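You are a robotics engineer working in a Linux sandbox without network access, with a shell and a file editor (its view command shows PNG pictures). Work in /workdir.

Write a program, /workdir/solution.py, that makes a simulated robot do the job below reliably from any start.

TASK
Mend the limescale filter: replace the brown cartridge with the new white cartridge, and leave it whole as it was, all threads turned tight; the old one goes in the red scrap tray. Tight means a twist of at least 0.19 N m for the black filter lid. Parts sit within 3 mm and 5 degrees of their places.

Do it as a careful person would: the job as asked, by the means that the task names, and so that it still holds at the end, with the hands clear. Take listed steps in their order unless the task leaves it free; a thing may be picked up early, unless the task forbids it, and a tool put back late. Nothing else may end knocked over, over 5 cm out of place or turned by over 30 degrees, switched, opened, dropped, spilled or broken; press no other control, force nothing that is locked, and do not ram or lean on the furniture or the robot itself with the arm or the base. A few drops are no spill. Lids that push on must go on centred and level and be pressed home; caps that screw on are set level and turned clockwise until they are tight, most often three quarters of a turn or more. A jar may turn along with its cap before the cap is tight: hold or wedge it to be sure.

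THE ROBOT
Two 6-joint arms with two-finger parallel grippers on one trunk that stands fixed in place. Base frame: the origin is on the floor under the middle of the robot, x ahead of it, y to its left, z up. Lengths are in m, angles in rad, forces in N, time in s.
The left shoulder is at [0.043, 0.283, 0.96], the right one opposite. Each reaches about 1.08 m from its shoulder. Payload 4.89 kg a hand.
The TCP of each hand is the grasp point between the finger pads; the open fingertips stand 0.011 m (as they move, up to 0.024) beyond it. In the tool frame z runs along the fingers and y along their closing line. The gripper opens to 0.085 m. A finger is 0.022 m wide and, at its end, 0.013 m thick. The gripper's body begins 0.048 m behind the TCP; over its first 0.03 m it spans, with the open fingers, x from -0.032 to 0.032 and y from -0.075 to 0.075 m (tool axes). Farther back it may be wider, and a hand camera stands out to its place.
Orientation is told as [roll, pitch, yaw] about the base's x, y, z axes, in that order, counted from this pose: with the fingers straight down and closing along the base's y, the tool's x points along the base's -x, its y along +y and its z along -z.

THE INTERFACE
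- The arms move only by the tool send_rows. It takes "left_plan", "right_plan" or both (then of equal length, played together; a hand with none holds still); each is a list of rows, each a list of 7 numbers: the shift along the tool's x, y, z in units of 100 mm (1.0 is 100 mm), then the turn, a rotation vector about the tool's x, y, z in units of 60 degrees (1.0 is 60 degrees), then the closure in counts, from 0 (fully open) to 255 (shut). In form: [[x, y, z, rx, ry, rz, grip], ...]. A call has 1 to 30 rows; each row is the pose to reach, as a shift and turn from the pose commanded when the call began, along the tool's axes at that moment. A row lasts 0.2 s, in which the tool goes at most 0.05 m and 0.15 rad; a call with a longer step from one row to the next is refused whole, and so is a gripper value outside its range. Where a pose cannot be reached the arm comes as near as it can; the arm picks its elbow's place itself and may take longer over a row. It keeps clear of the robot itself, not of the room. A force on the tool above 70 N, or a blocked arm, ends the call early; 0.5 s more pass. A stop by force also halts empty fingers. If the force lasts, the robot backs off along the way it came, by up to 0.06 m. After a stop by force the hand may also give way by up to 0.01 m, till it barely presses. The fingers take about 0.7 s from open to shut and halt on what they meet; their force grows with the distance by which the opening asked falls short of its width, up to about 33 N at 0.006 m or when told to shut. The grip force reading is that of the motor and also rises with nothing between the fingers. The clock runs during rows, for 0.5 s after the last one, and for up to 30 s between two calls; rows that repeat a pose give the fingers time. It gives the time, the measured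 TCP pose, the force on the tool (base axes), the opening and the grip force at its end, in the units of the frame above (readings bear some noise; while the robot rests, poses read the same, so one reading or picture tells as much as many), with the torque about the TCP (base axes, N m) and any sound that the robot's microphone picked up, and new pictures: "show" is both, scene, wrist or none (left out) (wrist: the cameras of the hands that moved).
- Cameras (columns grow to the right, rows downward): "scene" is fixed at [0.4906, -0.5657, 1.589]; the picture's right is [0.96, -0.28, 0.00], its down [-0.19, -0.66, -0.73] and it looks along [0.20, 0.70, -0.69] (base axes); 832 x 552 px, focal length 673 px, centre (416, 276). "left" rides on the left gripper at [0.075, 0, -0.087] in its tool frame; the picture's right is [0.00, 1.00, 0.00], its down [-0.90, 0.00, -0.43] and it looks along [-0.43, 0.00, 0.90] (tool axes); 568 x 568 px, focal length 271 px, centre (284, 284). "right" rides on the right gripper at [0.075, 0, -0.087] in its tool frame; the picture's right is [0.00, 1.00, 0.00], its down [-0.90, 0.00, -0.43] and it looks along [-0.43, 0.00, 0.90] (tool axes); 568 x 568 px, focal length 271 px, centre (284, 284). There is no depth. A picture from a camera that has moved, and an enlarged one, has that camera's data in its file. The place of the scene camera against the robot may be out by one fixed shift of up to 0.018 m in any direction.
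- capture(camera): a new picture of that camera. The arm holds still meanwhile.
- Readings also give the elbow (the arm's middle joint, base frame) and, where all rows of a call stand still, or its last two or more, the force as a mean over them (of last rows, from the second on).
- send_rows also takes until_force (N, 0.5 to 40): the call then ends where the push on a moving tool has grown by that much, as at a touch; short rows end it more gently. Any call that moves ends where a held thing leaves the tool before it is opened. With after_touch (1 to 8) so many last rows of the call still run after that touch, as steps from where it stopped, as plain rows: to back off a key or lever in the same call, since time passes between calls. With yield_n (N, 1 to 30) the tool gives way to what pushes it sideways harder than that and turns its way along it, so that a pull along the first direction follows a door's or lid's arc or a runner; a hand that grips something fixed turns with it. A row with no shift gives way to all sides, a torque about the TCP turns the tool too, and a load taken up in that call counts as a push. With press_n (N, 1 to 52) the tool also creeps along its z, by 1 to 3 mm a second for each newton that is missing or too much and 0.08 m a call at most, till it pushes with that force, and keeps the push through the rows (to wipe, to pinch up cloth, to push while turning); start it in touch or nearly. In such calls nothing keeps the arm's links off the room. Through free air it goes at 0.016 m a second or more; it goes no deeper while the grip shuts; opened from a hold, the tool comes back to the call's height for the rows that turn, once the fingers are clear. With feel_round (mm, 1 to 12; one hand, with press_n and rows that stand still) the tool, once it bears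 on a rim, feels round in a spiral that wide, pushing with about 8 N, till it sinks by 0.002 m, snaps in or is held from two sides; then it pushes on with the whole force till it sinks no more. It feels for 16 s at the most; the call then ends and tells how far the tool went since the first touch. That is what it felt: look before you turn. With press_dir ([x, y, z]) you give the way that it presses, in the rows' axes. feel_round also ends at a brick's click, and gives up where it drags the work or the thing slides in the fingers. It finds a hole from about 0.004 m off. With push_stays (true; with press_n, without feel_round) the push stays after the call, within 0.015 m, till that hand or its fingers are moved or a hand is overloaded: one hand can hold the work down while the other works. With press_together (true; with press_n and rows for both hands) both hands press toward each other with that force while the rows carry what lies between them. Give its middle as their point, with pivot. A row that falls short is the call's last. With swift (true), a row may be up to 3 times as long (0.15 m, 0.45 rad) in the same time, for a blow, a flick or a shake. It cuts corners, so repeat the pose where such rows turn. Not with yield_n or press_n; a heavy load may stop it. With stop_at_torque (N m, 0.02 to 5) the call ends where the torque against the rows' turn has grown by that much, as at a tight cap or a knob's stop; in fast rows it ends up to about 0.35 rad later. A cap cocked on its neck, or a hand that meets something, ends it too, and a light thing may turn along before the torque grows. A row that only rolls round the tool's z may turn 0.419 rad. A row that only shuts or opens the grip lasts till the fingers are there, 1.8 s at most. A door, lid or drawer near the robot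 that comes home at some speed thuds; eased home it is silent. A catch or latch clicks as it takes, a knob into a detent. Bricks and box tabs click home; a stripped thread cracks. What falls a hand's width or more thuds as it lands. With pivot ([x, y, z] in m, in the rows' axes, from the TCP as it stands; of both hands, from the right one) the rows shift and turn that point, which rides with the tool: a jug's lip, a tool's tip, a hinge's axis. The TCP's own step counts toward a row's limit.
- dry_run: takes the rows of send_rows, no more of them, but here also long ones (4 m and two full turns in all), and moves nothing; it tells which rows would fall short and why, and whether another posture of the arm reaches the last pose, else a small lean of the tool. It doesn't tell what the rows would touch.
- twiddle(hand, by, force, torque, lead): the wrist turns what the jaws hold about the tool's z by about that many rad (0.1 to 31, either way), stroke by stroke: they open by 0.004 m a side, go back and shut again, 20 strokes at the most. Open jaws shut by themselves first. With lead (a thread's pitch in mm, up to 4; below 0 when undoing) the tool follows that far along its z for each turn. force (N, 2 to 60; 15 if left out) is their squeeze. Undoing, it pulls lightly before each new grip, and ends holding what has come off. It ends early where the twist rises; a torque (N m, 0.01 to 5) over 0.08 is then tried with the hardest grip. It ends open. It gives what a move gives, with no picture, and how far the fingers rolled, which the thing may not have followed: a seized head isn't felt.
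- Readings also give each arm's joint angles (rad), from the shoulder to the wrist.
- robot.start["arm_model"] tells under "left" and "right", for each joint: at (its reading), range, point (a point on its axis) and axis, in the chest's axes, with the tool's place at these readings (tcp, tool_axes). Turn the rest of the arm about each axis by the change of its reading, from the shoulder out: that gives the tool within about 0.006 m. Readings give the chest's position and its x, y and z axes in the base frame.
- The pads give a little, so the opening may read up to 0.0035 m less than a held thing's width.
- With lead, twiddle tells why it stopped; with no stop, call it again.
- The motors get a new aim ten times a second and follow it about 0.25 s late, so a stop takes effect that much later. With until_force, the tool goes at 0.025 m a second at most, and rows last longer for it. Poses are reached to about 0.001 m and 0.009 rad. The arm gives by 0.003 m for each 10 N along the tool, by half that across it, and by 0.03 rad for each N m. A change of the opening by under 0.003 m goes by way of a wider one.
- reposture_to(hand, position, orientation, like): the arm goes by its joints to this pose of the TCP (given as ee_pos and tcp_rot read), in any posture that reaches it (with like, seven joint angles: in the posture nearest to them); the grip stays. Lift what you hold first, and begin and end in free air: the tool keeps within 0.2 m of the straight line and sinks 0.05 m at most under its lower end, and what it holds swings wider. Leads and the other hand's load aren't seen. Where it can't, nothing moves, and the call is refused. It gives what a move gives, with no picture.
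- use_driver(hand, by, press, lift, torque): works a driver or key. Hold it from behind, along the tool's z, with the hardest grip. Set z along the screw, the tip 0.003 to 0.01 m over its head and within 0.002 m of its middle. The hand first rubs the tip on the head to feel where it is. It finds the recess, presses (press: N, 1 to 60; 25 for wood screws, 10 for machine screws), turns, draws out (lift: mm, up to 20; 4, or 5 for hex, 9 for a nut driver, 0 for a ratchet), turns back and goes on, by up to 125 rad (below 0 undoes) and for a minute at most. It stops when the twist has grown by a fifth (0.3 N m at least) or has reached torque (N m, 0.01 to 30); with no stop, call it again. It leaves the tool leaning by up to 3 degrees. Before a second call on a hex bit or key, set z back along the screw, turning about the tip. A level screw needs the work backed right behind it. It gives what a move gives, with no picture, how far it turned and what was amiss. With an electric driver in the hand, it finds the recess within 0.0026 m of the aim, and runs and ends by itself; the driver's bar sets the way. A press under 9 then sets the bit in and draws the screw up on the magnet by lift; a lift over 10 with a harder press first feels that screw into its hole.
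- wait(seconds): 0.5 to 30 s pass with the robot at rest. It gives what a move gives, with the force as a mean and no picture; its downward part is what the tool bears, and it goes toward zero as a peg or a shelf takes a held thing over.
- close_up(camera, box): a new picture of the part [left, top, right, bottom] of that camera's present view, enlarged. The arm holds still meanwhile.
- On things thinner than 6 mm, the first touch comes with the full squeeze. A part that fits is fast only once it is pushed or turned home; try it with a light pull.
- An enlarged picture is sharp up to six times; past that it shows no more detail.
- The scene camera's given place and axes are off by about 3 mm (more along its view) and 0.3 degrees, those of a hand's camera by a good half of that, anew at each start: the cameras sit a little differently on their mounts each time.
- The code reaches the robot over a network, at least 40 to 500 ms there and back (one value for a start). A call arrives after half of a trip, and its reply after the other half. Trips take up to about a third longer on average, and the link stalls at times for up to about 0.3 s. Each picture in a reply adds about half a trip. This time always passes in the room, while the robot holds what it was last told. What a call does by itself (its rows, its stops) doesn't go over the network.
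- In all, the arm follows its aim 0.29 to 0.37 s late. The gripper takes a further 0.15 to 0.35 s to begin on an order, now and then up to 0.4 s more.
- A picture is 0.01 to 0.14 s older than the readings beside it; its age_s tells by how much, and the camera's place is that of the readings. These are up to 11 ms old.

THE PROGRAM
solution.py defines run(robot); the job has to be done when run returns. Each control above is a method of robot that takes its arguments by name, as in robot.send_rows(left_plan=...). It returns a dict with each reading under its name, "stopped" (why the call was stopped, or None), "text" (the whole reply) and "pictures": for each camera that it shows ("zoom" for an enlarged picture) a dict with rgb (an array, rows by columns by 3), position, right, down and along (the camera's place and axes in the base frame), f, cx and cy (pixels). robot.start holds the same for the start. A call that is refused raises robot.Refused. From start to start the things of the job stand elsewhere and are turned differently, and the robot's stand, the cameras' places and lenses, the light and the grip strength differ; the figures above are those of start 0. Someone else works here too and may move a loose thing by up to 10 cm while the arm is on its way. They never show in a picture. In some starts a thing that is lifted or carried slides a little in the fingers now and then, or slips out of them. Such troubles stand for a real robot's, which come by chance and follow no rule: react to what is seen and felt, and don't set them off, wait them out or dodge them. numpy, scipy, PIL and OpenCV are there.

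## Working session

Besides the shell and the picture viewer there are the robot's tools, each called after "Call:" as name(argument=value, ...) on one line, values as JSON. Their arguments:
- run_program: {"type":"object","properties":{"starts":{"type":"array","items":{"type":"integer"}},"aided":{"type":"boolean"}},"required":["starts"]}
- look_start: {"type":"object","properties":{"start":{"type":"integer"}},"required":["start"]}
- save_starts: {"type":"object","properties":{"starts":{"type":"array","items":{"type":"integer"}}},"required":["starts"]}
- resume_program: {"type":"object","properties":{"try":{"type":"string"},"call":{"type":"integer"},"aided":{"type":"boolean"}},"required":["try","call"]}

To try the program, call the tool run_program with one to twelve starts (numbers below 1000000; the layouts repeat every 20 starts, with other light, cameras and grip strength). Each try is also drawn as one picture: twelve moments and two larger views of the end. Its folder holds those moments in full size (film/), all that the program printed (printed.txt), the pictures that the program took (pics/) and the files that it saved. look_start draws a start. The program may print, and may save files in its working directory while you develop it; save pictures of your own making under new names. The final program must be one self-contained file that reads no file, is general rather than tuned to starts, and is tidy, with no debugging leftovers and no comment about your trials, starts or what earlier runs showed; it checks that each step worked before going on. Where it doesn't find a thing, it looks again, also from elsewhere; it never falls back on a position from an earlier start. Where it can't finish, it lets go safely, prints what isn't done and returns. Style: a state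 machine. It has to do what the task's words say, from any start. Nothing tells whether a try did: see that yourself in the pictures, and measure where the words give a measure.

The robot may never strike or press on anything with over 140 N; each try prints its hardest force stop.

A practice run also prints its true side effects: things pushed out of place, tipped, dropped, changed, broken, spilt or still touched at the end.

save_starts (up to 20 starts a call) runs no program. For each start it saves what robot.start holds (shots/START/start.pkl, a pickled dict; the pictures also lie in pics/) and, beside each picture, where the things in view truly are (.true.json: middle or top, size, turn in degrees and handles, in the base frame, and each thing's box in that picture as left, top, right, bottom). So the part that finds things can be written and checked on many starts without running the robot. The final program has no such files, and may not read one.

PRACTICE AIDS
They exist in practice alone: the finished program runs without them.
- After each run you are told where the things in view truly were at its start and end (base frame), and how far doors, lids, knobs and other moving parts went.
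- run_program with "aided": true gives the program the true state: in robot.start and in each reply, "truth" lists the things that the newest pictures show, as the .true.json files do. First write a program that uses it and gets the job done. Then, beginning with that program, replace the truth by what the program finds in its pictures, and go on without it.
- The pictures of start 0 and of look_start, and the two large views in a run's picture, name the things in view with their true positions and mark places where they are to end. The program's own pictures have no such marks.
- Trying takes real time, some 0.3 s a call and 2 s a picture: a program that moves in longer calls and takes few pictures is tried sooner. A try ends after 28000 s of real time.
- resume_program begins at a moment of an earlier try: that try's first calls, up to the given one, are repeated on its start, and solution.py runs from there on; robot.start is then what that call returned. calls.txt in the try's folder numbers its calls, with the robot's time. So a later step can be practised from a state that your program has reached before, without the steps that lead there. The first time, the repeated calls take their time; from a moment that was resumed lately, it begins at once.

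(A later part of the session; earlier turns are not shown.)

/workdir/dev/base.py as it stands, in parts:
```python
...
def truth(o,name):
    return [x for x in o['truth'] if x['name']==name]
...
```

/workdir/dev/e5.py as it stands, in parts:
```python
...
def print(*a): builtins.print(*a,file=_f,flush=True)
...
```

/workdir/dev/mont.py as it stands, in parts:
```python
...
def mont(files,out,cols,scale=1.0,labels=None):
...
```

```bash
cd /workdir; cat dev/e5.py; cat runs/007_start39/log.txt | head -80; ls runs/007_start39 runs/007_start39/pics
```

```text
import builtins
_f=open('log.txt','w')
def print(*a): builtins.print(*a,file=_f,flush=True)
def run(robot):
    b=B(robot); log=[]; world={}
    rng=np.random.default_rng(int(abs(robot.start['left_ee_pos'][0])*1e4))
    def T(o,tag):
        for t in o['truth']:
            if 'centre' in t: world[t['name']]=t
        tr(o); log.append((tag,dict(world),{c:{k:v for k,v in p.items() if k!='rgb'} for c,p in o['pictures'].items()},{h:(b.last[h+'_ee_pos'],b.last[h+'_tcp_rot'],b.last[h+'_grip_width']) for h in SH})); pickle.dump(log,open('truth.pkl','wb')); return o
    def C(n): return np.array(world[n]['centre'])
    def zoom(h,P,tag,r=0.075):
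        c=b.last['pictures'][h]; u=proj(c,P); s=c['f']*r/((P-c['position'])@c['along'])
        try: T(robot.close_up(camera=h,box=[int(max(0,u[0]-s)),int(max(0,u[1]-s)),int(min(567,u[0]+s)),int(min(551,u[1]+s))]),tag+' zoom')
        except robot.Refused as e: print(e)
    SV={'left':[0.66,0.22,1.18],'right':[0.66,-0.24,1.18]}
    def survey():
        for h in SH: b.go(h,SV[h],tool(0,0.3))
        for h in ('left','right','scene'): T(robot.capture(camera=h),'survey')
    def park(h): b.go(h,[0.5,SH[h][1],1.15],tool(0))
    T(robot.start,'start'); survey()
    H=C('black filter lid')[:2]; W=C('white cartridge')
    h=min(SH,key=lambda h:np.linalg.norm(H-SH[h])); g='left' if h=='right' else 'right'; psi=radial(h,H); park(g)
    T(b.go(h,[*H,1.0],tool(psi),show='wrist'),'housing closed'); zoom(h,np.array([*H,0.9]),'housing closed')
    T(b.roll(h,2.62,hold=2,show='wrist'),'housing closed'); zoom(h,np.array([*H,0.9]),'housing closed')
    H=C('black filter lid')[:2]
    T(b.go(h,[*H,0.961],tool(psi-2.62),show='wrist'),'housing closed at')
    for k in range(4):
        b.setgrip(h,255); b.roll(h,-5.236 if k<3 else -3.9,dz=-0.00225)
        if k<3: b.setgrip(h,counts(0.072)); b.roll(h,5.236)
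    o=T(b.go(h,[*H,1.012],show='wrist'),'lid held')
    S=np.array([rng.uniform(0.68,0.8),H[1]+(0.15 if h=='left' else -0.15)*rng.uniform(0.7,1.5)])
    lean=rng.choice([0,0,0.6,0.9])
    b.go(h,[*S,1.02],tool(radial(h,S)+rng.uniform(-.5,.5),lean)); b.setgrip(h,0)
    T(b.go(h,[*(H+(SH[h]-H)*0.02),1.03],tool(psi,0.25),show='wrist'),'housing old'); zoom(h,np.array([*H,0.92]),'housing old')
    b.go(h,[*H,0.962]); b.setgrip(h,255); T(b.go(h,[*H,1.05],show='wrist'),'old held')
    S=np.array([rng.uniform(0.7,0.8),H[1]+rng.uniform(0.06,0.2)])
    b.go(h,[*S,1.05]); b.setgrip(h,0)
    T(b.go(h,[*H,1.03],tool(psi,0.25),show='wrist'),'housing empty')
    park('left'); h='right'; T(b.go(h,[*W[:2],1.02],tool(radial(h,W)),show='wrist'),'white'); W=C('white cartridge')
    if world['white cartridge']['tilt']<5:
        zoom(h,W,'white')
        b.go(h,[*W[:2],W[2]+0.049]); b.setgrip(h,255); b.go(h,[*W[:2],1.045]); a=rng.uniform(0.3,0.8)
        b.go(h,[*(W[:2]*(1-a)+H*a),1.045]); b.setgrip(h,0)
    b.go(h,b.cmd[h][0]+[0,0,0.05]); b.call('wait',seconds=2); survey()
    for n in ('black filter lid','brown cartridge','white cartridge'):
        P=C(n)
        if P[2]<0.8: continue
        h=min(SH,key=lambda h:np.linalg.norm(P[:2]-SH[h])); park('left' if h=='right' else 'right')
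        if np.linalg.norm(P[:2]-SH[h])>0.86: continue
        T(b.go(h,[*P[:2],1.02],tool(radial(h,P)),show='wrist'),n); zoom(h,C(n),n)
        T(b.roll(h,2.0,hold=2,show='wrist'),n); zoom(h,C(n),n)
        b.roll(h,-2.0)
    builtins.print([(n,world[n]['centre'],world[n]['tilt']) for n in ('black filter lid','brown cartridge','white cartridge')])
     T [('housing', [0.841, -0.059, 0.887], -53.0, 0), ('white', [0.809, -0.328, 0.891], -41.0, 0), ('lid', [0.841, -0.059, 0.942], -53.0, 0)]
l go [0.66, 0.22, 1.18] | t 2.4 rt 3 [0.6597, 0.2194, 1.1791] [0.0, -0.298, 0.0] F [-0.1, 0.1, 0.6] M [0.0, -0.01, -0.01] w 0.085 0.1 q4,7 [1.424, 0.117] stop None
r go [0.66, -0.24, 1.18] | t 4.3 rt 6 [0.661, -0.2401, 1.1797] [0.0, -0.299, -0.002] F [0.7, 0.7, -0.5] M [0.01, -0.01, 0.0] w 0.0852 0.1 q4,7 [1.438, 0.084] stop None
     T [('housing', [0.841, -0.059, 0.887], -53.0, 0), ('white', [0.809, -0.328, 0.891], -41.0, 0), ('lid', [0.841, -0.059, 0.942], -53.0, 0)]
     T [('housing', [0.841, -0.059, 0.887], -53.0, 0), ('white', [0.809, -0.328, 0.891], -41.0, 0), ('lid', [0.841, -0.059, 0.942], -53.0, 0)]
     T [('housing', [0.841, -0.059, 0.887], -53.0, 0), ('white', [0.809, -0.328, 0.891], -41.0, 0), ('lid', [0.841, -0.059, 0.942], -53.0, 0)]
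l go [0.5, 0.42, 1.15] | t 8.3 rt 19 [0.4997, 0.4205, 1.1499] [-0.002, 0.002, -0.003] F [0.1, -0.5, 0.8] M [0.02, 0.03, -0.02] w 0.085 0.0 q4,7 [1.707, -0.316] stop None
r go [0.841, -0.059, 1.0] | t 11.2 rt 25 [0.8416, -0.0597, 0.999] [0.002, 0.0, 0.277] F [-0.1, -0.8, -0.7] M [-0.03, 0.03, 0.01] w 0.0852 0.1 q4,7 [0.394, -0.003] stop None
     T [('housing', [0.841, -0.059, 0.887], -53.0, 0), ('white', [0.809, -0.328, 0.891], -41.0, 0), ('lid', [0.841, -0.059, 0.942], -53.0, 0)]
     T [('housing', [0.841, -0.059, 0.887], -53.0, 0), ('white', [0.809, -0.328, 0.891], -41.0, 0), ('lid', [0.841, -0.059, 0.942], -53.0, 0)]
r roll 2.62 | t 14.7 rt 33 [0.8405, -0.0592, 1.0001] [0.0, -0.002, -2.342] F [0.05, -0.08, -0.06] M [-0.01, -0.01, 0.0] w 0.0852 0.1 q4,7 [0.393, 2.618] stop None
     T [('housing', [0.841, -0.059, 0.887], -53.0, 0), ('white', [0.809, -0.328, 0.891], -41.0, 0), ('lid', [0.841, -0.059, 0.942], -53.0, 0)]
     T [('housing', [0.841, -0.059, 0.887], -53.0, 0), ('white', [0.809, -0.328, 0.891], -41.0, 0), ('lid', [0.841, -0.059, 0.942], -53.0, 0)]
r go [0.841, -0.059, 0.961] | t 17.0 rt 39 [0.8407, -0.0595, 0.9609] [0.0, -0.002, -2.342] F [-0.9, 0.8, -0.6] M [0.0, -0.02, 0.03] w 0.0852 0.0 q4,7 [0.534, 2.618] stop None
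     T [('housing', [0.841, -0.059, 0.887], -53.0, 0), ('white', [0.809, -0.328, 0.891], -41.0, 0), ('lid', [0.841, -0.059, 0.942], -53.0, 0)]
r grip 255 | t 19.5 rt 47 [0.8405, -0.0592, 0.9611] [-0.004, -0.002, -2.34] F [-2.03, 0.11, 0.23] M [0.03, 0.02, -0.03] w 0.0533 29.7 q4,7 [0.531, 2.616] stop None
r roll -5.24 | t 23.5 rt 62 [0.8405, -0.0593, 0.9632] [-0.004, -0.002, 2.894] F [-0.6, 0.2, 0.7] M [-0.02, 0.02, -0.05] w 0.0533 29.5 q4,7 [0.534, -2.618] stop None
r grip 39 | t 25.1 rt 66 [0.8405, -0.0593, 0.9632] [-0.004, -0.002, 2.894] F [0.02, 0.15, 0.09] M [0.01, 0.0, 0.02] w 0.0724 0.0 q4,7 [0.534, -2.618] stop None
r roll 5.24 | t 29.0 rt 71 [0.8409, -0.0596, 0.9637] [-0.002, -0.002, -2.344] F [-0.2, 0.6, -0.2] M [0.0, 0.02, 0.02] w 0.0724 0.1 q4,7 [0.52, 2.62] stop None
r grip 255 | t 31.6 rt 77 [0.8407, -0.0592, 0.9637] [-0.002, -0.001, -2.342] F [-0.26, 0.18, 0.06] M [0.02, 0.0, 0.01] w 0.0536 29.4 q4,7 [0.52, 2.618] stop None
r roll -5.24 | t 35.6 rt 90 [0.8408, -0.0593, 0.9656] [-0.002, -0.002, 2.89] F [0.4, 0.4, 0.4] M [0.01, -0.03, -0.05] w 0.0536 29.4 q4,7 [0.522, -2.615] stop None
r grip 39 | t 37.1 rt 95 [0.8408, -0.0593, 0.9656] [-0.002, -0.002, 2.89] F [0.35, 0.07, -0.04] M [0.02, -0.03, -0.03] w 0.0726 0.1 q4,7 [0.522, -2.615] stop None
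r roll 5.24 | t 41.1 rt 100 [0.8412, -0.0594, 0.9651] [-0.002, -0.002, -2.346] F [0.7, -0.6, 1.0] M [-0.03, -0.04, 0.03] w 0.0726 0.0 q4,7 [0.515, 2.621] stop None
r grip 255 | t 43.3 rt 106 [0.8409, -0.059, 0.9652] [-0.003, -0.002, -2.344] F [-0.47, 0.06, 0.03] M [0.06, -0.05, -0.03] w 0.0533 29.7 q4,7 [0.515, 2.621] stop None
r roll -5.24 | t 47.2 rt 119 [0.8408, -0.0593, 0.9675] [-0.003, -0.002, 2.894] F [-0.3, -1.4, -0.1] M [0.0, 0.0, -0.04] w 0.0533 29.7 q4,7 [0.518, -2.62] stop None
r grip 39 | t 48.8 rt 123 [0.8408, -0.0593, 0.9675] [-0.003, -0.002, 2.894] F [-0.17, -0.11, -0.16] M [0.0, 0.0, 0.04] w 0.0726 0.0 q4,7 [0.518, -2.62] stop None
r roll 5.24 | t 52.7 rt 129 [0.841, -0.0588, 0.9676] [-0.004, -0.004, -2.342] F [0.2, -0.2, -0.3] M [0.01, 0.0, 0.0] w 0.0726 0.1 q4,7 [0.499, 2.62] stop None
r grip 255 | t 54.9 rt 135 [0.841, -0.0588, 0.9677] [-0.004, -0.004, -2.342] F [0.27, 0.09, 0.04] M [0.0, 0.0, -0.02] w 0.0532 29.6 q4,7 [0.503, 2.618] stop None
r roll -3.90 | t 58.3 rt 146 [0.8409, -0.0592, 0.9697] [0.0, 0.005, 1.56] F [-2.0, -2.0, 0.3] M [-0.06, 0.08, 0.0] w 0.0532 29.4 q4,7 [0.501, -1.283] stop None
r go [0.841, -0.059, 1.012] | t 60.1 rt 154 [0.8411, -0.058, 1.0116] [0.0, 0.002, 1.557] F [0.4, 0.3, -0.8] M [-0.01, 0.0, 0.02] w 0.0532 30.0 q4,7 [0.333, -1.278] stop None
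     T [('housing', [0.841, -0.059, 0.887], -53.0, 0), ('white', [0.809, -0.328, 0.891], -41.0, 0), ('lid', [0.841, -0.058, 0.992], -10.0, 0), ('brown', [0.841, -0.059, 0.912], -53.0, 0)]
r go [0.7062, -0.2723, 1.02] | t 64.3 rt 165 [0.7064, -0.2719, 1.0203] [-0.007, -0.595, -0.207] F [0.0, -1.0, -0.5] M [0.02, -0.02, 0.0] w 0.0532 29.7 q4,7 [1.862, 0.244] stop None
r grip 0 | t 66.0 rt 169 [0.7064, -0.2718, 1.0203] [0.004, -0.597, -0.222] F [-0.16, -0.1, -0.17] M [0.01, 0.0, 0.02] w 0.0852 0.0 q4,7 [1.862, 0.255] stop None
     > heard: thud
r go [0.8254, -0.0662, 1.03] | t 68.6 rt 174 [0.8253, -0.0662, 1.0301] [-0.002, -0.249, 0.276] F [0.4, 1.2, 0.4] M [0.01, -0.02, 0.01] w 0.0852 0.0 q4,7 [0.925, -0.003] stop None
     T [('housing', [0.841, -0.059, 0.887], -53.0, 0), ('white', [0.818, -0.335, 0.891], -51.0, 0), ('lid', [0.902, -0.236, 0.878], -1.0, 109), ('brown', [0.841, -0.059, 0.912], -53.0, 0)]
     T [('housing', [0.841, -0.059, 0.887], -53.0, 0), ('white', [0.818, -0.335, 0.891], -51.0, 0), ('lid', [0.902, -0.236, 0.878], -1.0, 109), ('brown', [0.841, -0.059, 0.912], -53.0, 0)]
r go [0.841, -0.059, 0.962] | t 71.0 rt 179 [0.8411, -0.0586, 0.9622] [-0.002, -0.249, 0.276] F [-0.3, -0.4, -0.5] M [0.0, 0.01, -0.03] w 0.0852 0.2 q4,7 [0.958, 0.002] stop None
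r grip 255 | t 73.6 rt 185 [0.8411, -0.0588, 0.9624] [0.0, -0.249, 0.276] F [0.03, -0.1, 0.07] M [0.0, -0.03, -0.01] w 0.0405 29.6 q4,7 [0.96, 0.002] stop None
r go [0.841, -0.059, 1.05] | t 76.0 rt 191 [0.8408, -0.0597, 1.0497] [-0.002, -0.251, 0.276] F [-0.4, -1.0, 0.8] M [0.01, 0.0, 0.0] w 0.0 23.4 q4,7 [0.791, 0.0] stop stopped in row 5 (right hand): the held thing left the tool; the commanded pose is now the measured one
     T [('housing', [0.841, -0.059, 0.887], -53.0, 0), ('white', [0.818, -0.335, 0.891], -51.0, 0), ('lid', [0.902, -0.236, 0.878], -1.0, 109), ('brown', [0.84, -0.059, 0.912], -51.0, 0)]
r go [0.7889, 0.096, 1.05] | t 78.5 rt 195 [0.7883, 0.0968, 1.049] [-0.002, -0.251, 0.276] F [-0.1, -0.3, -0.3] M [-0.01, 0.01, -0.02] w 0.0 24.5 q4,7 [0.538, 0.199] stop None
r grip 0 | t 80.6 rt 199 [0.7884, 0.0967, 1.049] [-0.002, -0.251, 0.276] F [0.07, 0.06, -0.14] M [0.0, 0.01, 0.02] w 0.0848 0.0 q4,7 [0.538, 0.199] stop None
r go [0.841, -0.059, 1.03] | t 83.0 rt 204 [0.8418, -0.0593, 1.0297] [0.0, -0.253, 0.276] F [0.1, 0.5, -0.6] M [0.0, 0.01, -0.03] w 0.0848 0.1 q4,7 [0.831, 0.0] stop None
     T [('housing', [0.841, -0.059, 0.887], -53.0, 0), ('white', [0.818, -0.335, 0.891], -51.0, 0), ('lid', [0.902, -0.236, 0.878], -1.0, 109), ('brown', [0.84, -0.059, 0.912], -51.0, 0)]
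l go [0.5, 0.42, 1.15] | t 84.4 rt 206 [0.4997, 0.4204, 1.1495] [-0.002, 0.002, -0.003] F [-0.14, 0.21, -0.05] M [-0.01, -0.02, 0.04] w 0.085 0.0 q4,7 [1.709, -0.316] stop None
r go [0.809, -0.328, 1.02] | t 87.2 rt 212 [0.8086, -0.327, 1.0195] [0.002, 0.0, -0.059] F [-0.6, 0.4, 0.2] M [-0.02, 0.01, -0.02] w 0.0848 0.1 q4,7 [1.038, 0.003] stop None
     T [('housing', [0.841, -0.059, 0.887], -53.0, 0), ('white', [0.818, -0.335, 0.891], -51.0, 0), ('lid', [0.902, -0.236, 0.878], -1.0, 109), ('brown', [0.84, -0.059, 0.912], -51.0, 0), ('lid', [1.19, -0.47, 0.946], -90.0, 0)]
     T [('housing', [0.841, -0.059, 0.887], -53.0, 0), ('white', [0.818, -0.335, 0.891], -51.0, 0), ('lid', [0.902, -0.236, 0.878], -1.0, 109), ('lid', [1.19, -0.47, 0.946], -90.0, 0)]
r go [0.818, -0.335, 0.94] | t 89.7 rt 217 [0.8179, -0.3354, 0.9394] [0.002, 0.0, -0.059] F [-0.5, 0.3, 0.6] M [0.03, -0.02, 0.0] w 0.0848 0.0 q4,7 [1.143, -0.007] stop None
r grip 255 | t 92.5 rt 223 [0.8178, -0.3353, 0.9396] [0.002, 0.0, -0.059] F [-0.01, 0.01, -0.15] M [-0.03, 0.05, -0.03] w 0.0405 29.0 q4,7 [1.143, -0.007] stop None
r go [0.818, -0.335, 1.045] | t 94.5 rt 227 [0.8185, -0.3348, 1.044] [0.002, 0.0, -0.059] F [0.0, 1.0, 0.1] M [0.0, 0.02, -0.01] w 0.0405 29.5 q4,7 [0.942, -0.007] stop None
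r go [0.8268, -0.2289, 1.045] | t 96.4 rt 230 [0.8267, -0.2287, 1.0436] [0.002, 0.0, -0.059] F [-0.7, 0.6, -0.3] M [0.01, 0.02, 0.0] w 0.0405 29.6 q4,7 [0.801, 0.133] stop None
r grip 0 | t 98.1 rt 235 [0.8268, -0.2289, 1.0437] [0.002, 0.0, -0.059] F [0.03, 0.14, -0.46] M [0.03, 0.0, 0.0] w 0.0851 0.1 q4,7 [0.801, 0.133] stop None
r go [0.8268, -0.2289, 1.095] | t 99.9 rt 238 [0.8252, -0.2293, 1.0944] [0.002, 0.0, -0.059] F [0.3, -1.1, 0.0] M [0.03, 0.0, 0.04] w 0.0851 0.0 q4,7 [0.649, 0.131] stop None
l go [0.66, 0.22, 1.18] | t 105.4 rt 246 [0.658, 0.2189, 1.1803] [0.0, -0.297, -0.004] F [-0.5, -1.1, 0.4] M [0.03, -0.01, 0.01] w 0.085 0.0 q4,7 [1.422, 0.115] stop None
r go [0.66, -0.24, 1.18] | t 107.7 rt 249 [0.66, -0.2403, 1.1805] [0.0, -0.298, 0.0] F [0.3, -0.6, -0.1] M [-0.03, -0.02, 0.03] w 0.0851 0.1 q4,7 [1.438, 0.082] stop None
     T [('housing', [0.841, -0.059, 0.887], -53.0, 0), ('white', [0.82, -0.289, 0.865], -5.0, 90), ('lid', [0.902, -0.236, 0.878], -1.0, 109), ('brown', [0.84, -0.059, 0.912], -51.0, 0)]
     T [('housing', [0.841, -0.059, 0.887], -53.0, 0), ('white', [0.82, -0.289, 0.865], -5.0, 90), ('lid', [0.902, -0.236, 0.878], -1.0, 109), ('brown', [0.84, -0.059, 0.912], -51.0, 0)]
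     T [('housing', [0.841, -0.059, 0.887], -53.0, 0), ('white', [0.82, -0.289, 0.865], -5.0, 90), ('lid', [0.902, -0.236, 0.878], -1.0, 109), ('brown', [0.84, -0.059, 0.912], -51.0, 0)]
l go [0.5, 0.42, 1.15] | t 111.8 rt 260 [0.4988, 0.4204, 1.1517] [-0.003, 0.005, -0.007] F [-0.4, 0.7, 0.0] M [-0.03, 0.01, 0.01] w 0.085 0.1 q4,7 [1.702, -0.319] stop None
l go [0.5, 0.42, 1.15] | t 113.1 rt 261 [0.4989, 0.4204, 1.1516] [-0.003, 0.005, -0.007] F [0.18, 0.23, 0.13] M [-0.04, 0.0, 0.02] w 0.085 0.2 q4,7 [1.702, -0.318] stop None
r go [0.84, -0.059, 1.02] | t 116.1 rt 266 [0.8383, -0.0591, 1.0207] [-0.002, 0.0, 0.276] F [0.0, -0.7, -0.1] M [0.0, -0.02, -0.02] w 0.0851 0.0 q4,7 [0.323, 0.002] stop None
     T [('housing', [0.841, -0.059, 0.887], -53.0, 0), ('white', [0.82, -0.289, 0.865], -5.0, 90), ('lid', [0.902, -0.236, 0.878], -1.0, 109), ('brown', [0.84, -0.059, 0.912], -51.0, 0)]
     T [('housing', [0.841, -0.059, 0.887], -53.0, 0), ('white', [0.82, -0.289, 0.865], -5.0, 90), ('lid', [0.902, -0.236, 0.878], -1.0, 109), ('brown', [0.84, -0.059, 0.912], -51.0, 0)]
r roll 2.00 | t 119.5 rt 274 [0.8398, -0.0598, 1.02] [-0.002, -0.002, -1.723] F [0.04, -0.16, -0.11] M [0.0, -0.02, 0.02] w 0.0851 0.1 q4,7 [0.297, 1.998] stop None
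     T [('housing', [0.841, -0.059, 0.887], -53.0, 0), ('white', [0.82, -0.289, 0.865], -5.0, 90), ('lid', [0.902, -0.236, 0.878], -1.0, 109), ('brown', [0.84, -0.059, 0.912], -51.0, 0)]
     T [('housing', [0.841, -0.059, 0.887], -53.0, 0), ('white', [0.82, -0.289, 0.865], -5.0, 90), ('lid', [0.902, -0.236, 0.878], -1.0, 109), ('brown', [0.84, -0.059, 0.912], -51.0, 0)]
r roll -2.00 | t 122.3 rt 280 [0.84, -0.0598, 1.021] [-0.002, -0.002, 0.278] F [0.0, -1.1, 0.2] M [0.0, -0.02, 0.04] w 0.0851 0.0 q4,7 [0.309, 0.0] stop None
l go [0.5, 0.42, 1.15] | t 123.7 rt 282 [0.4989, 0.4203, 1.1517] [-0.002, 0.005, -0.007] F [0.22, -0.06, -0.18] M [0.01, 0.0, 0.0] w 0.085 0.1 q4,7 [1.702, -0.318] stop None
r go [0.82, -0.289, 1.02] | t 126.2 rt 286 [0.8203, -0.2873, 1.0213] [0.0, 0.004, -0.003] F [-0.1, 0.1, 0.3] M [-0.02, 0.01, -0.02] w 0.0851 0.0 q4,7 [0.946, 0.002] stop None
     T [('housing', [0.841, -0.059, 0.887], -53.0, 0), ('white', [0.82, -0.289, 0.865], -5.0, 90), ('lid', [0.902, -0.236, 0.878], -1.0, 109), ('brown', [0.84, -0.059, 0.912], -51.0, 0), ('lid', [1.19, -0.47, 0.946], -90.0, 0)]
     T [('housing', [0.841, -0.059, 0.887], -53.0, 0), ('white', [0.82, -0.289, 0.865], -5.0, 90), ('lid', [0.902, -0.236, 0.878], -1.0, 109), ('brown', [0.84, -0.059, 0.912], -51.0, 0), ('lid', [1.19, -0.47, 0.946], -90.0, 0)]
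r roll 2.00 | t 129.5 rt 292 [0.8198, -0.2887, 1.0201] [-0.004, 0.003, -2.002] F [-0.31, 0.37, -0.4] M [0.0, -0.02, 0.01] w 0.0851 0.1 q4,7 [0.956, 1.997] stop None
     T [('housing', [0.841, -0.059, 0.887], -53.0, 0), ('white', [0.82, -0.289, 0.865], -5.0, 90), ('lid', [0.902, -0.236, 0.878], -1.0, 109), ('brown', [0.84, -0.059, 0.912], -51.0, 0), ('lid', [1.19, -0.47, 0.946], -90.0, 0)]
     T [('housing', [0.841, -0.059, 0.887], -53.0, 0), ('white', [0.82, -0.289, 0.865], -5.0, 90), ('lid', [0.902, -0.236, 0.878], -1.0, 109), ('brown', [0.84, -0.059, 0.912], -51.0, 0), ('lid', [1.19, -0.47, 0.946], -90.0, 0)]
r roll -2.00 | t 132.3 rt 295 [0.8196, -0.2892, 1.0201] [-0.002, 0.003, -0.005] F [0.4, -0.4, 0.5] M [0.02, -0.03, 0.0] w 0.0851 0.1 q4,7 [0.956, 0.002] stop None
runs/007_start39:
calls.txt
film
film.png
log.txt
pics
printed.txt
solution.py
truth.pkl

runs/007_start39/pics:
000_left.json
000_left.png
000_right.json
000_right.png
000_scene.json
000_scene.png
003_left.json
003_left.png
004_right.json
004_right.png
006_scene.json
006_scene.png
008_right.json
008_right.png
010_zoom.json
010_zoom.png
011_right.json
011_right.png
012_zoom.json
012_zoom.png
013_right.json
013_right.png
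036_right.json
036_right.png
040_right.json
040_right.png
041_zoom.json
041_zoom.png
045_right.json
045_right.png
049_right.json
049_right.png
052_right.json
052_right.png
053_zoom.json
053_zoom.png
066_left.json
066_left.png
067_right.json
067_right.png
069_scene.json
069_scene.png
072_right.json
072_right.png
074_zoom.json
074_zoom.png
075_right.json
075_right.png
076_zoom.json
076_zoom.png
080_right.json
080_right.png
081_zoom.json
081_zoom.png
082_right.json
082_right.png
083_zoom.json
083_zoom.png
```

```bash
cd /workdir; cat dev/mont.py; cat runs/007_start39/pics/010_zoom.json; python3 dev/mont.py view/a.png 4 0.7 runs/007_start39/pics/{003_left,004_right,008_right,010_zoom,011_right,012_zoom,036_right,040_right,041_zoom,049_right,052_right,053_zoom}.png
```

```text
import sys
from PIL import Image, ImageDraw
def mont(files,out,cols,scale=1.0,labels=None):
    ims=[Image.open(f).convert('RGB') if isinstance(f,str) else Image.fromarray(f) for f in files]
    w=int(max(i.width for i in ims)*scale);h=int(max(i.height for i in ims)*scale)
    rows=(len(ims)+cols-1)//cols
    M=Image.new('RGB',(w*cols,h*rows))
    for k,i in enumerate(ims):
        i=i.resize((int(i.width*scale),int(i.height*scale)),Image.LANCZOS)
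        ImageDraw.Draw(i).text((3,3),str(labels[k]) if labels else str(files[k])[-30:] if isinstance(files[k],str) else str(k),fill=(255,255,0))
        M.paste(i,((k%cols)*w,(k//cols)*h))
    M.save(out)
if __name__=='__main__':
    mont(sys.argv[4:],sys.argv[1],int(sys.argv[2]),float(sys.argv[3]))
{"position": [0.7694, -0.082, 1.0873], "right": [-0.2736, 0.9618, 0.0022], "down": [0.8686, 0.2461, 0.4299], "along": [0.4129, 0.1196, -0.9029], "f": 758.5, "cx": 277.0, "cy": 333.0, "age_s": 0.021}
```

View /workdir/view/a.png

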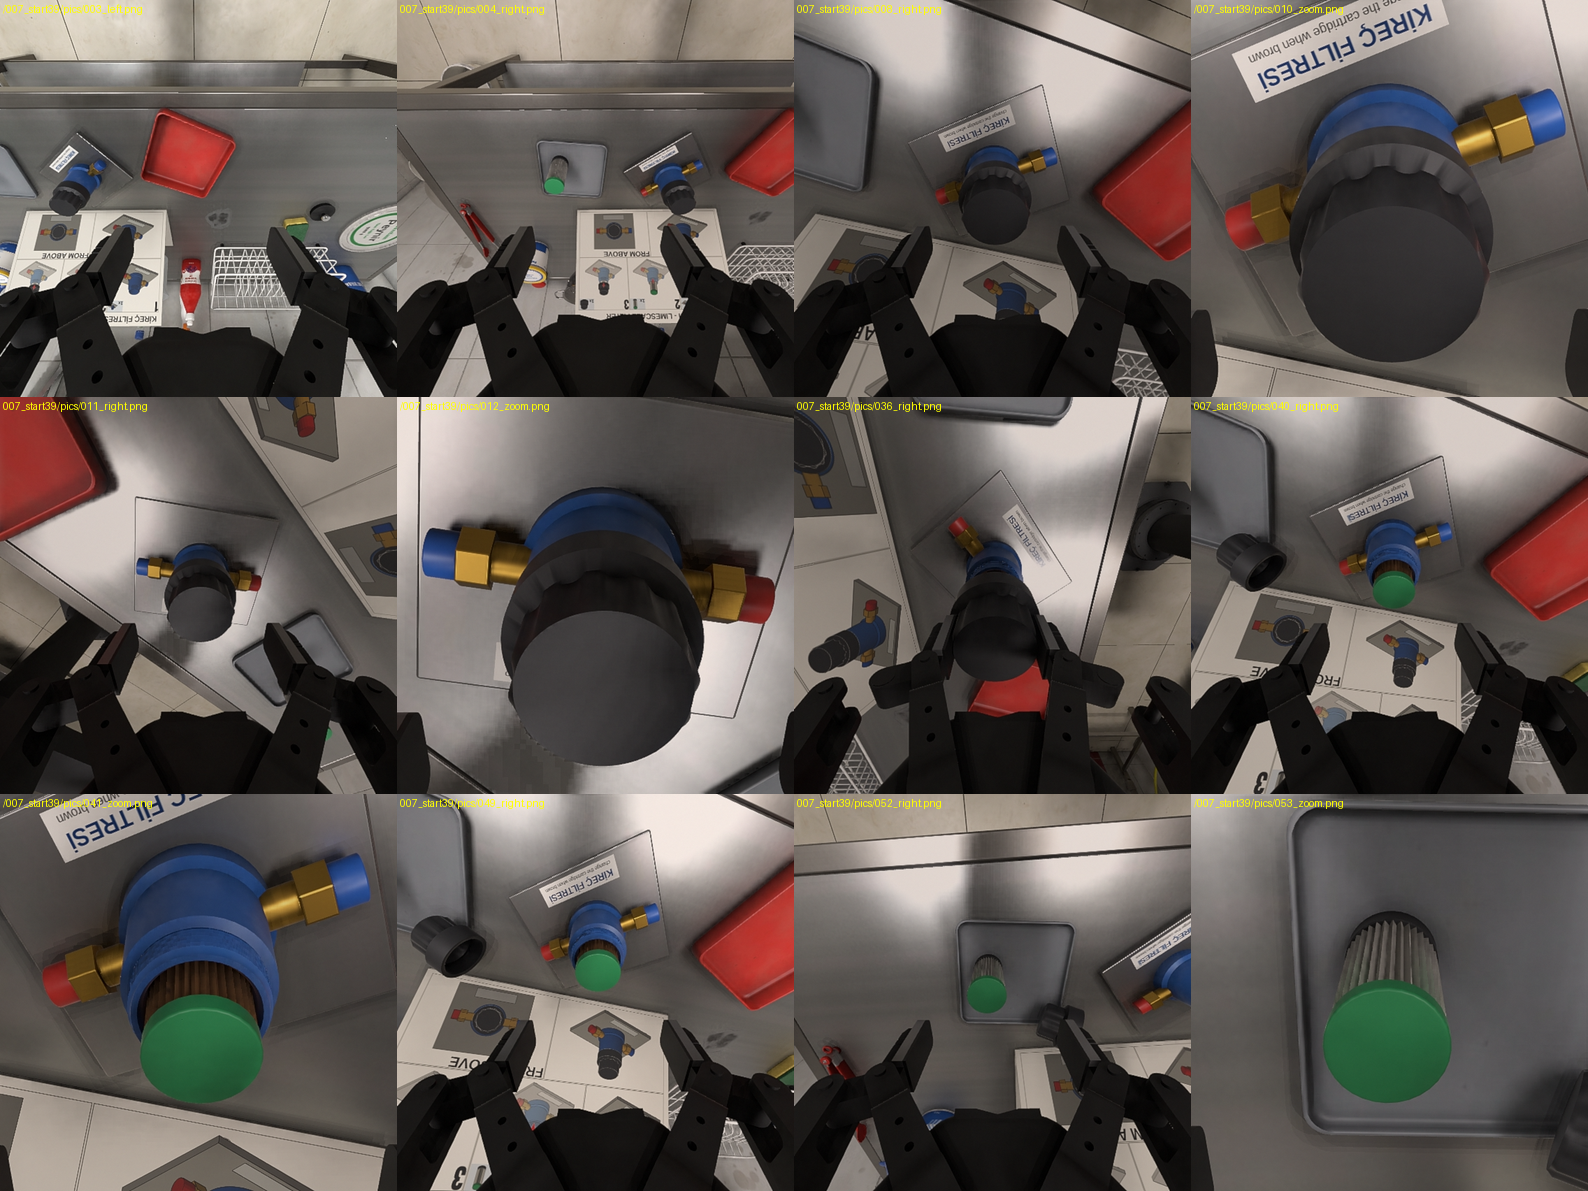

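```bash
cd /workdir; python3 - <<'E'
import pickle,glob,numpy as np
for d in sorted(glob.glob('runs/007_*')):
    L=pickle.load(open(d+'/truth.pkl','rb'))
    out=[]
    for n in ('limescale filter housing','red scrap tray','small grey tray','white cartridge'):
        prev=None
        for tag,w,c,h in L:
            if n=='white cartridge' and tag=='white zoom': break
            if n in w:
                p=np.array(w[n]['centre'])
                if prev is not None and np.linalg.norm(p-prev)>0.003: out.append((n[:14],tag,np.round(p-prev,3).tolist()))
                prev=p
    print(d,out, [l[:60] for l in open(d+'/log.txt') if 'left the tool' in l])
E
tail -5 runs/005_start4/printed.txt | cut -c1-600; grep -n "left the tool" -B3 -A2 runs/005_start4/printed.txt | cut -c1-330; cat shots/0/pics/000_left.true.json | head -c 2500
```

```text
runs/007_start20 [] []
runs/007_start21 [] []
runs/007_start22 [] []
runs/007_start23 [] []
runs/007_start28 [] []
runs/007_start33 [] []
runs/007_start34 [] []
runs/007_start35 [] []
runs/007_start36 [] []
runs/007_start37 [] []
runs/007_start38 [('red scrap tray', 'housing old', [0.005, -0.001, 0.0])] []
runs/007_start39 [('white cartridg', 'housing old', [0.009, -0.007, 0.0])] ['r go [0.841, -0.059, 1.05] | t 76.0 rt 191 [0.8408, -0.0597,']
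     > heard: thud
     T [('housing', [0.873, -0.103, 0.887], -70.0, 0), ('white', [0.781, -0.424, 0.865], -130.0, 90), ('lid', [0.873, -0.103, 0.942], -70.0, 0)]
r grip 0 | t 26.0 rt 36 [0.7201, -0.4204, 1.0467] [0.0, 0.003, -0.237] F [0.13, -0.03, 0.0] M [-0.03, 0.0, -0.01] w 0.0852 0.0 q4,7 [1.349, 0.031] stop None
r go [0.62, -0.24, 1.17] | t 28.4 rt 40 [0.6206, -0.242, 1.1709] [0.002, -0.197, -0.004] F [-0.4, 0.5, 0.3] M [0.0, -0.01, -0.01] w 0.0852 0.1 q4,7 [1.471, 0.086] stop None
     T [('housing', [0.873, -0.103, 0.887], -70.0, 0), ('white', [0.781, -0.424, 0.865], -130.0, 90), ('lid', [0.873, -0.103, 0.942], -70.0, 0)]
14-     T [('housing', [0.873, -0.103, 0.887], -70.0, 0), ('white', [0.721, -0.42, 0.994], -133.0, 0), ('lid', [0.873, -0.103, 0.942], -70.0, 0)]
15-r go [0.72, -0.15, 1.045] | t 18.6 rt 26 [0.7214, -0.1504, 1.0441] [0.002, 0.0, -0.237] F [0.1, 0.3, -0.1] M [0.02, 0.0, 0.02] w 0.0403 24.5 q4,7 [1.157, 0.435] stop None
16-     T [('housing', [0.873, -0.103, 0.887], -70.0, 0), ('white', [0.722, -0.151, 0.994], -133.0, 0), ('lid', [0.873, -0.103, 0.942], -70.0, 0)]
17:r go [0.72, -0.42, 1.045] | t 21.6 rt 31 [0.7201, -0.4204, 1.0466] [0.0, 0.003, -0.237] F [0.9, -0.1, -0.3] M [0.01, 0.05, -0.02] w 0.0 20.1 q4,7 [1.349, 0.031] stop stopped in row 9 (right hand): the held thing left the tool; the commanded pose is now the measured one
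18-     > heard: thud
19-     T [('housing', [0.873, -0.103, 0.887], -70.0, 0), ('white', [0.781, -0.424, 0.865], -130.0, 90), ('lid', [0.873, -0.103, 0.942], -70.0, 0)]
{"time_s": 0.0, "things": [{"name": "limescale filter housing", "centre": [0.782, 0.0, 0.887], "size": [0.17, 0.15, 0.095], "yaw": -74.0, "tilt": 0, "foot_top_z": [0.84, 0.935], "box": [103, 311, 220, 383]}, {"name": "white cartridge", "centre": [0.634, -0.209, 0.887], "size": [0.041, 0.041, 0.095], "yaw": -177.0, "tilt": 0, "foot_top_z": [0.84, 0.935], "box": [0, 271, 41, 312]}, {"name": "black filter lid", "centre": [0.782, 0.0, 0.942], "size": [0.066, 0.066, 0.05], "yaw": -74.0, "tilt": 0, "foot_top_z": [0.917, 0.967]}, {"name": "filter scrap", "top": [0.781, 0.301, 0.844], "size": [0.164, 0.164], "yaw": -100.0}, {"name": "red scrap tray", "centre": [0.781, 0.301, 0.857], "size": [0.17, 0.17, 0.035], "yaw": -100.0, "tilt": 0, "foot_top_z": [0.84, 0.875], "box": [271, 309, 381, 400]}]}
```

```bash
cd /workdir; python3 - <<'E'
import pickle,numpy as np
s=pickle.load(open('shots/0/start.pkl','rb'))
print(s.keys()); print(s['arm_model']); print(s['text'][:1500])
E
```

```text
dict_keys(['stopped', 'text', 'time_s', 'left_ee_pos', 'left_tcp_rot', 'left_ft_force', 'left_moment', 'left_grip_width', 'left_gripper_force', 'left_joint angles', 'left_elbow', 'right_ee_pos', 'right_tcp_rot', 'right_ft_force', 'right_moment', 'right_grip_width', 'right_gripper_force', 'right_joint angles', 'right_elbow', 'chest position', 'chest axes', 'pictures', 'arm_model'])
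{'left': {'at': [0.12113, -0.04643, 0.0, 1.53118, 1.48475, 1.5708, 0.12113], 'range': [[-2.96706, 2.96706], [-1.65806, 1.95477], [0.0, 0.0], [0.03491, 2.86234], [-1.15192, 4.76475], [-2.96706, 2.96706], [-3.05433, 3.05433]], 'point': [[0.06, 0.42, 0.0], [0.0433, 0.283, 0.0], [0.0433, 0.283, 0.0], [0.0396, 0.4154, 0.4245], [0.4273, 0.3682, 0.4582], [0.4119, 0.2421, 0.4582], [0.5112, 0.2301, 0.3582]], 'axis': [[0.0, 0.0, -1.0], [0.1209, 0.9927, 0.0], [0.0, 0.0, 0.0], [0.1209, 0.9927, 0.0], [-0.1209, -0.9927, 0.0], [0.9927, -0.1209, 0.0], [0.0001, 0.0001, 1.0]], 'slides': [False, False, False, False, False, False, False], 'tcp': [0.5112, 0.23, 0.2162], 'tool_axes': [[-1.0, 0.0001, 0.0001], [0.0001, 1.0, -0.0001], [-0.0001, -0.0001, -1.0]]}, 'right': {'at': [0.33545, -0.05358, 0.0, 1.4392, 1.38684, 1.57097, 0.33528], 'range': [[-2.96706, 2.96706], [-1.65806, 1.95477], [0.0, 0.0], [0.03491, 2.86234], [-1.15192, 4.76475], [-2.96706, 2.96706], [-3.05433, 3.05433]], 'point': [[0.06, -0.42, 0.0], [0.0146, -0.2897, 0.0], [0.0146, -0.2897, 0.0], [0.0362, -0.4209, 0.4244], [0.4001, -0.2941, 0.4965], [0.3583, -0.1741, 0.4965], [0.4528, -0.1412, 0.3967]], 'axis': [[0.0, 0.0, 1.0], [-0.3291, 0.9443, 0.0], [0.0, 0.0, 0.0], [-0.3291, 0.9443, 0.0], [0.3291, -0.9443, 0.0], [-0.9443, -0.3291, -0.0012], [0.0012, 0.0003, -1.0]], 'slides': [False, False, False, False, False, False, False], 'tcp': [0.453, -0.1412, 0.2546], 'tool_axes': [[-1.0, -0.0001, -0.0012], [-0.0001, 1.0, 0.0003], [0.0012, 0.0003, -1.0]]}}
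time_s: 0.0
left_ee_pos: [0.5113, 0.2299, 1.1761]
left_tcp_rot: [0.001, 0.0, 0.0]
left_ft_force: [-0.4, -0.5, 0.0]
left_moment: [-0.01, 0.0, -0.03]
left_grip_width: 0.0851
left_gripper_force: 0.1
left_joint angles: [0.12, -0.047, 0.0, 1.531, 1.485, 1.571, 0.12]
left_elbow: [0.0404, 0.4142, 1.3849]
right_ee_pos: [0.4532, -0.1412, 1.2146]
right_tcp_rot: [0.0, -0.002, 0.0]
right_ft_force: [0.6, -0.1, -0.1]
right_moment: [0.0, 0.01, 0.0]
right_grip_width: 0.0851
right_gripper_force: 0.0
right_joint angles: [0.335, -0.054, 0.0, 1.44, 1.388, 1.571, 0.335]
right_elbow: [0.0357, -0.4214, 1.3859]
chest position: [0.0001, -0.0, 0.96]
chest axes: [[1.0, 0.0, 0.0], [0.0, 1.0, 0.0], [0.0, 0.0, 1.0]]
```

```bash
cd /workdir; cat > dev/data.py <<'E'
import pickle,glob,json,numpy as np
from PIL import Image
def load(d):
    """records: dict(tag, world, cam, pic, hands, file)"""
    L=pickle.load(open(d+'/truth.pkl','rb'))
    js=[(f,json.load(open(f))) for f in sorted(glob.glob(d+'/pics/*.json')) if 'true' not in f]
    out=[];used=set()
    for tag,w,cams,hands in L:
        for c,p in cams.items():
            for f,j in js:
                if f in used or not f.endswith(c+'.json'): continue
                if 'position' in j and np.allclose(j['position'],p['position'],atol=2e-4) and abs(j['cx']-p['cx'])<0.6:
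                    used.add(f); pic=dict(p)
                    hand=c if c in('left','right') else None
                    if c=='zoom': hand=min(hands,key=lambda h:np.linalg.norm(np.array(hands[h][0])-p['position']))
                    out.append(dict(tag=tag,world=w,cam=c,hand=hand,pic=pic,hands=hands,file=f[:-5]+'.png',start=d.split('start')[-1])); break
    return out
def pic(r):
    p=dict(r['pic']); p['rgb']=np.array(Image.open(r['file']).convert('RGB')); return p
def all7(): return [load(d) for d in sorted(glob.glob('runs/007_*'))]
E
python3 - <<'E'
import sys; sys.path.insert(0,'dev')
from data import *
A=all7()
for R in A[:2]: print([(r['tag'],r['file'][-13:]) for r in R])
print([len(R) for R in A]); print(A[0][5]['pic'])
E
python3 - <<'E'
import pickle,numpy as np,re
for s in (8,9):
    for l in open(f'/workdir/runs/005_start{s}/printed.txt'):
        if l.startswith('r go') : print(l[:110].strip())
        elif 'T [' in l: print('    ',re.search(r"\('white[^)]*\)",l).group(0) if 'white' in l else '')
E
```

```text
[('start', '000_scene.png'), ('start', '000_right.png'), ('start', '/000_left.png'), ('survey', '/003_left.png'), ('survey', '004_right.png'), ('survey', '005_scene.png'), ('housing closed', '/007_left.png'), ('housing closed zoom', '/009_zoom.png'), ('housing closed', '/010_left.png'), ('housing closed zoom', '/011_zoom.png'), ('housing closed at', '/012_left.png'), ('lid held', '/033_left.png'), ('housing old', '/037_left.png'), ('housing old zoom', '/038_zoom.png'), ('old held', '/042_left.png'), ('housing empty', '/046_left.png'), ('white', '049_right.png'), ('white zoom', '/050_zoom.png'), ('survey', '/063_left.png'), ('survey', '064_right.png'), ('survey', '065_scene.png'), ('black filter lid', '/067_left.png'), ('black filter lid zoom', '/068_zoom.png'),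 ('black filter lid', '/069_left.png'), ('black filter lid zoom', '/071_zoom.png'), ('brown cartridge', '/074_left.png'), ('brown cartridge zoom', '/075_zoom.png'), ('brown cartridge', '/076_left.png'), ('brown cartridge zoom', '/078_zoom.png'), ('white cartridge', '081_right.png'), ('white cartridge zoom', '/083_zoom.png'), ('white cartridge', '084_right.png'), ('white cartridge zoom', '/085_zoom.png')]
[('start', '000_scene.png'), ('start', '000_right.png'), ('start', '/000_left.png'), ('survey', '/003_left.png'), ('survey', '004_right.png'), ('survey', '005_scene.png'), ('housing closed', '/007_left.png'), ('housing closed zoom', '/009_zoom.png'), ('housing closed', '/010_left.png'), ('housing closed zoom', '/011_zoom.png'), ('housing closed at', '/012_left.png'), ('lid held', '/034_left.png'), ('housing old', '/038_left.png'), ('housing old zoom', '/039_zoom.png'), ('old held', '/043_left.png'), ('housing empty', '/047_left.png'), ('white', '050_right.png'), ('white zoom', '/051_zoom.png'), ('survey', '/064_left.png'), ('survey', '065_right.png'), ('survey', '067_scene.png'), ('black filter lid', '/069_left.png'), ('black filter lid zoom', '/070_zoom.png'), ('black filter lid', '/071_left.png'), ('black filter lid zoom', '/073_zoom.png'), ('brown cartridge', '/076_left.png'), ('brown cartridge zoom', '/077_zoom.png'), ('brown cartridge', '/078_left.png'), ('brown cartridge zoom', '/080_zoom.png')]
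[33, 29, 29, 33, 33, 33, 33, 29, 29, 29, 29, 29]
{'position': array([ 0.4357, -0.539 ,  1.6016]), 'right': array([ 0.9148, -0.404 ,  0.    ]), 'down': array([-0.2811, -0.6365, -0.7182]), 'along': array([ 0.2902,  0.6569, -0.6959]), 'f': 675.3, 'cx': 416.0, 'cy': 276.0, 'age_s': 0.024}
     ('white', [0.687, -0.148, 0.887], 74.0, 0)
     ('white', [0.687, -0.148, 0.887], 74.0, 0)
r go [0.62, -0.24, 1.17] | t 3.8 rt 6 [0.6214, -0.2401, 1.1711] [-0.002, -0.201, 0.0] F [0.4, -0.1, 0.5] M [-0
     ('white', [0.687, -0.148, 0.887], 74.0, 0)
r go [0.687, -0.148, 1.02] | t 5.9 rt 10 [0.6881, -0.1463, 1.0205] [-0.004, -0.003, 0.209] F [-0.1, 0.6, 0.0]
     ('white', [0.687, -0.148, 0.887], 74.0, 0)
r go [0.687, -0.148, 0.9365] | t 7.5 rt 13 [0.6852, -0.1481, 0.938] [-0.002, 0.0, 0.209] F [-0.6, 0.0, 0.7] M
     ('white', [0.687, -0.148, 0.887], 74.0, 0)
r go [0.687, -0.148, 1.045] | t 11.7 rt 20 [0.6851, -0.1482, 1.0471] [-0.002, 0.0, 0.209] F [0.4, 0.4, -0.6] M
     ('white', [0.686, -0.148, 0.997], 74.0, 0)
r go [0.72, -0.42, 1.045] | t 14.2 rt 24 [0.7194, -0.4189, 1.0434] [-0.004, 0.0, 0.209] F [-1.0, 1.1, -0.4] M
     ('white', [0.721, -0.419, 0.993], 74.0, 0)
r go [0.72, -0.15, 1.045] | t 16.7 rt 28 [0.7193, -0.1506, 1.0425] [-0.002, 0.0, 0.209] F [-0.3, -0.4, -0.7] M
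     ('white', [0.721, -0.15, 0.992], 74.0, 0)
r go [0.72, -0.42, 1.045] | t 19.2 rt 32 [0.7189, -0.422, 1.0437] [-0.002, 0.0, 0.209] F [-1.3, 0.7, -0.2] M [
     ('white', [0.72, -0.422, 0.989], 75.0, 0)
r go [0.687, -0.148, 1.045] | t 21.9 rt 37 [0.6883, -0.1486, 1.0449] [-0.002, 0.0, 0.209] F [-0.4, -0.6, 1.1]
     ('white', [0.689, -0.149, 0.99], 75.0, 0)
r go [0.687, -0.148, 0.96] | t 23.6 rt 40 [0.6869, -0.1471, 0.959] [-0.002, 0.0, 0.209] F [-1.2, 0.3, -0.7] M
     ('white', [0.688, -0.147, 0.904], 75.0, 0)
r go [0.687, -0.148, 0.93] | t 25.6 rt 44 [0.6872, -0.1472, 0.9426] [-0.002, -0.002, 0.209] F [-0.3, -0.6, 0.4
     ('white', [0.688, -0.147, 0.888], 75.0, 0)
r go [0.687, -0.148, 1.05] | t 28.9 rt 49 [0.6861, -0.148, 1.0514] [-0.002, -0.002, 0.209] F [0.0, 0.3, -0.9]
     ('white', [0.688, -0.147, 0.887], 75.0, 0)
     ('white', [0.717, -0.317, 0.891], -168.0, 0)
     ('white', [0.717, -0.317, 0.891], -168.0, 0)
r go [0.62, -0.24, 1.17] | t 3.7 rt 5 [0.6199, -0.2398, 1.1693] [0.0, -0.197, 0.0] F [0.9, -0.6, 0.0] M [-0.01
     ('white', [0.717, -0.317, 0.891], -168.0, 0)
r go [0.717, -0.317, 1.02] | t 5.8 rt 8 [0.7174, -0.3182, 1.0202] [0.0, -0.002, -0.045] F [0.5, -1.3, 0.5] M [
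     ('white', [0.717, -0.317, 0.891], -168.0, 0)
r go [0.717, -0.317, 0.9405] | t 7.5 rt 10 [0.7169, -0.3164, 0.9404] [0.0, -0.002, -0.045] F [0.6, -0.1, 0.3]
     ('white', [0.717, -0.317, 0.891], -168.0, 0)
r go [0.717, -0.317, 1.045] | t 10.7 rt 14 [0.7174, -0.3166, 1.0434] [0.0, -0.002, -0.045] F [-0.5, -0.2, 0.4]
     ('white', [0.718, -0.317, 0.994], -168.0, 0)
r go [0.72, -0.42, 1.045] | t 12.4 rt 17 [0.7212, -0.4203, 1.0464] [-0.002, -0.002, -0.045] F [-0.4, 0.5, -0.6
     ('white', [0.722, -0.421, 0.997], -168.0, 0)
r go [0.72, -0.15, 1.045] | t 15.0 rt 22 [0.7196, -0.1492, 1.0452] [0.0, -0.002, -0.045] F [0.0, 1.0, -0.6] M
     ('white', [0.719, -0.149, 0.996], -172.0, 1)
r go [0.72, -0.42, 1.045] | t 17.6 rt 28 [0.7197, -0.4212, 1.0451] [-0.002, -0.002, -0.045] F [-0.1, 0.0, 0.0]
     ('white', [0.72, -0.421, 0.99], -173.0, 0)
r go [0.717, -0.317, 1.045] | t 19.4 rt 32 [0.7185, -0.3163, 1.0454] [0.0, -0.002, -0.045] F [0.5, -0.5, 0.2]
     ('white', [0.719, -0.316, 0.99], -173.0, 0)
r go [0.717, -0.317, 0.96] | t 21.1 rt 36 [0.7175, -0.3156, 0.9596] [0.0, -0.002, -0.045] F [-0.2, -0.5, -1.5]
     ('white', [0.718, -0.316, 0.902], -174.0, 1)
r go [0.717, -0.317, 0.93] | t 22.7 rt 40 [0.7173, -0.3163, 0.9498] [0.0, -0.003, -0.045] F [0.2, -0.6, 0.8] M
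     ('white', [0.717, -0.317, 0.892], -174.0, 0)
r go [0.717, -0.317, 1.05] | t 25.9 rt 45 [0.7179, -0.3171, 1.051] [0.0, -0.003, -0.045] F [-0.8, -0.3, 0.3] M
     ('white', [0.717, -0.317, 0.891], -174.0, 0)
```

```bash
cd /workdir; python3 - <<'E'
import sys; sys.path.insert(0,'dev')
from data import *
from mont import mont
A=all7()
F=[r['file'] for R in A for r in R if r['tag']=='black filter lid zoom'][::2]+[r['file'] for R in A for r in R if r['tag'] in('white cartridge zoom','brown cartridge zoom')][::3]
print(len(F)); mont(F[:24],'view/a.png',6,0.47)
E
```

```text
23
```

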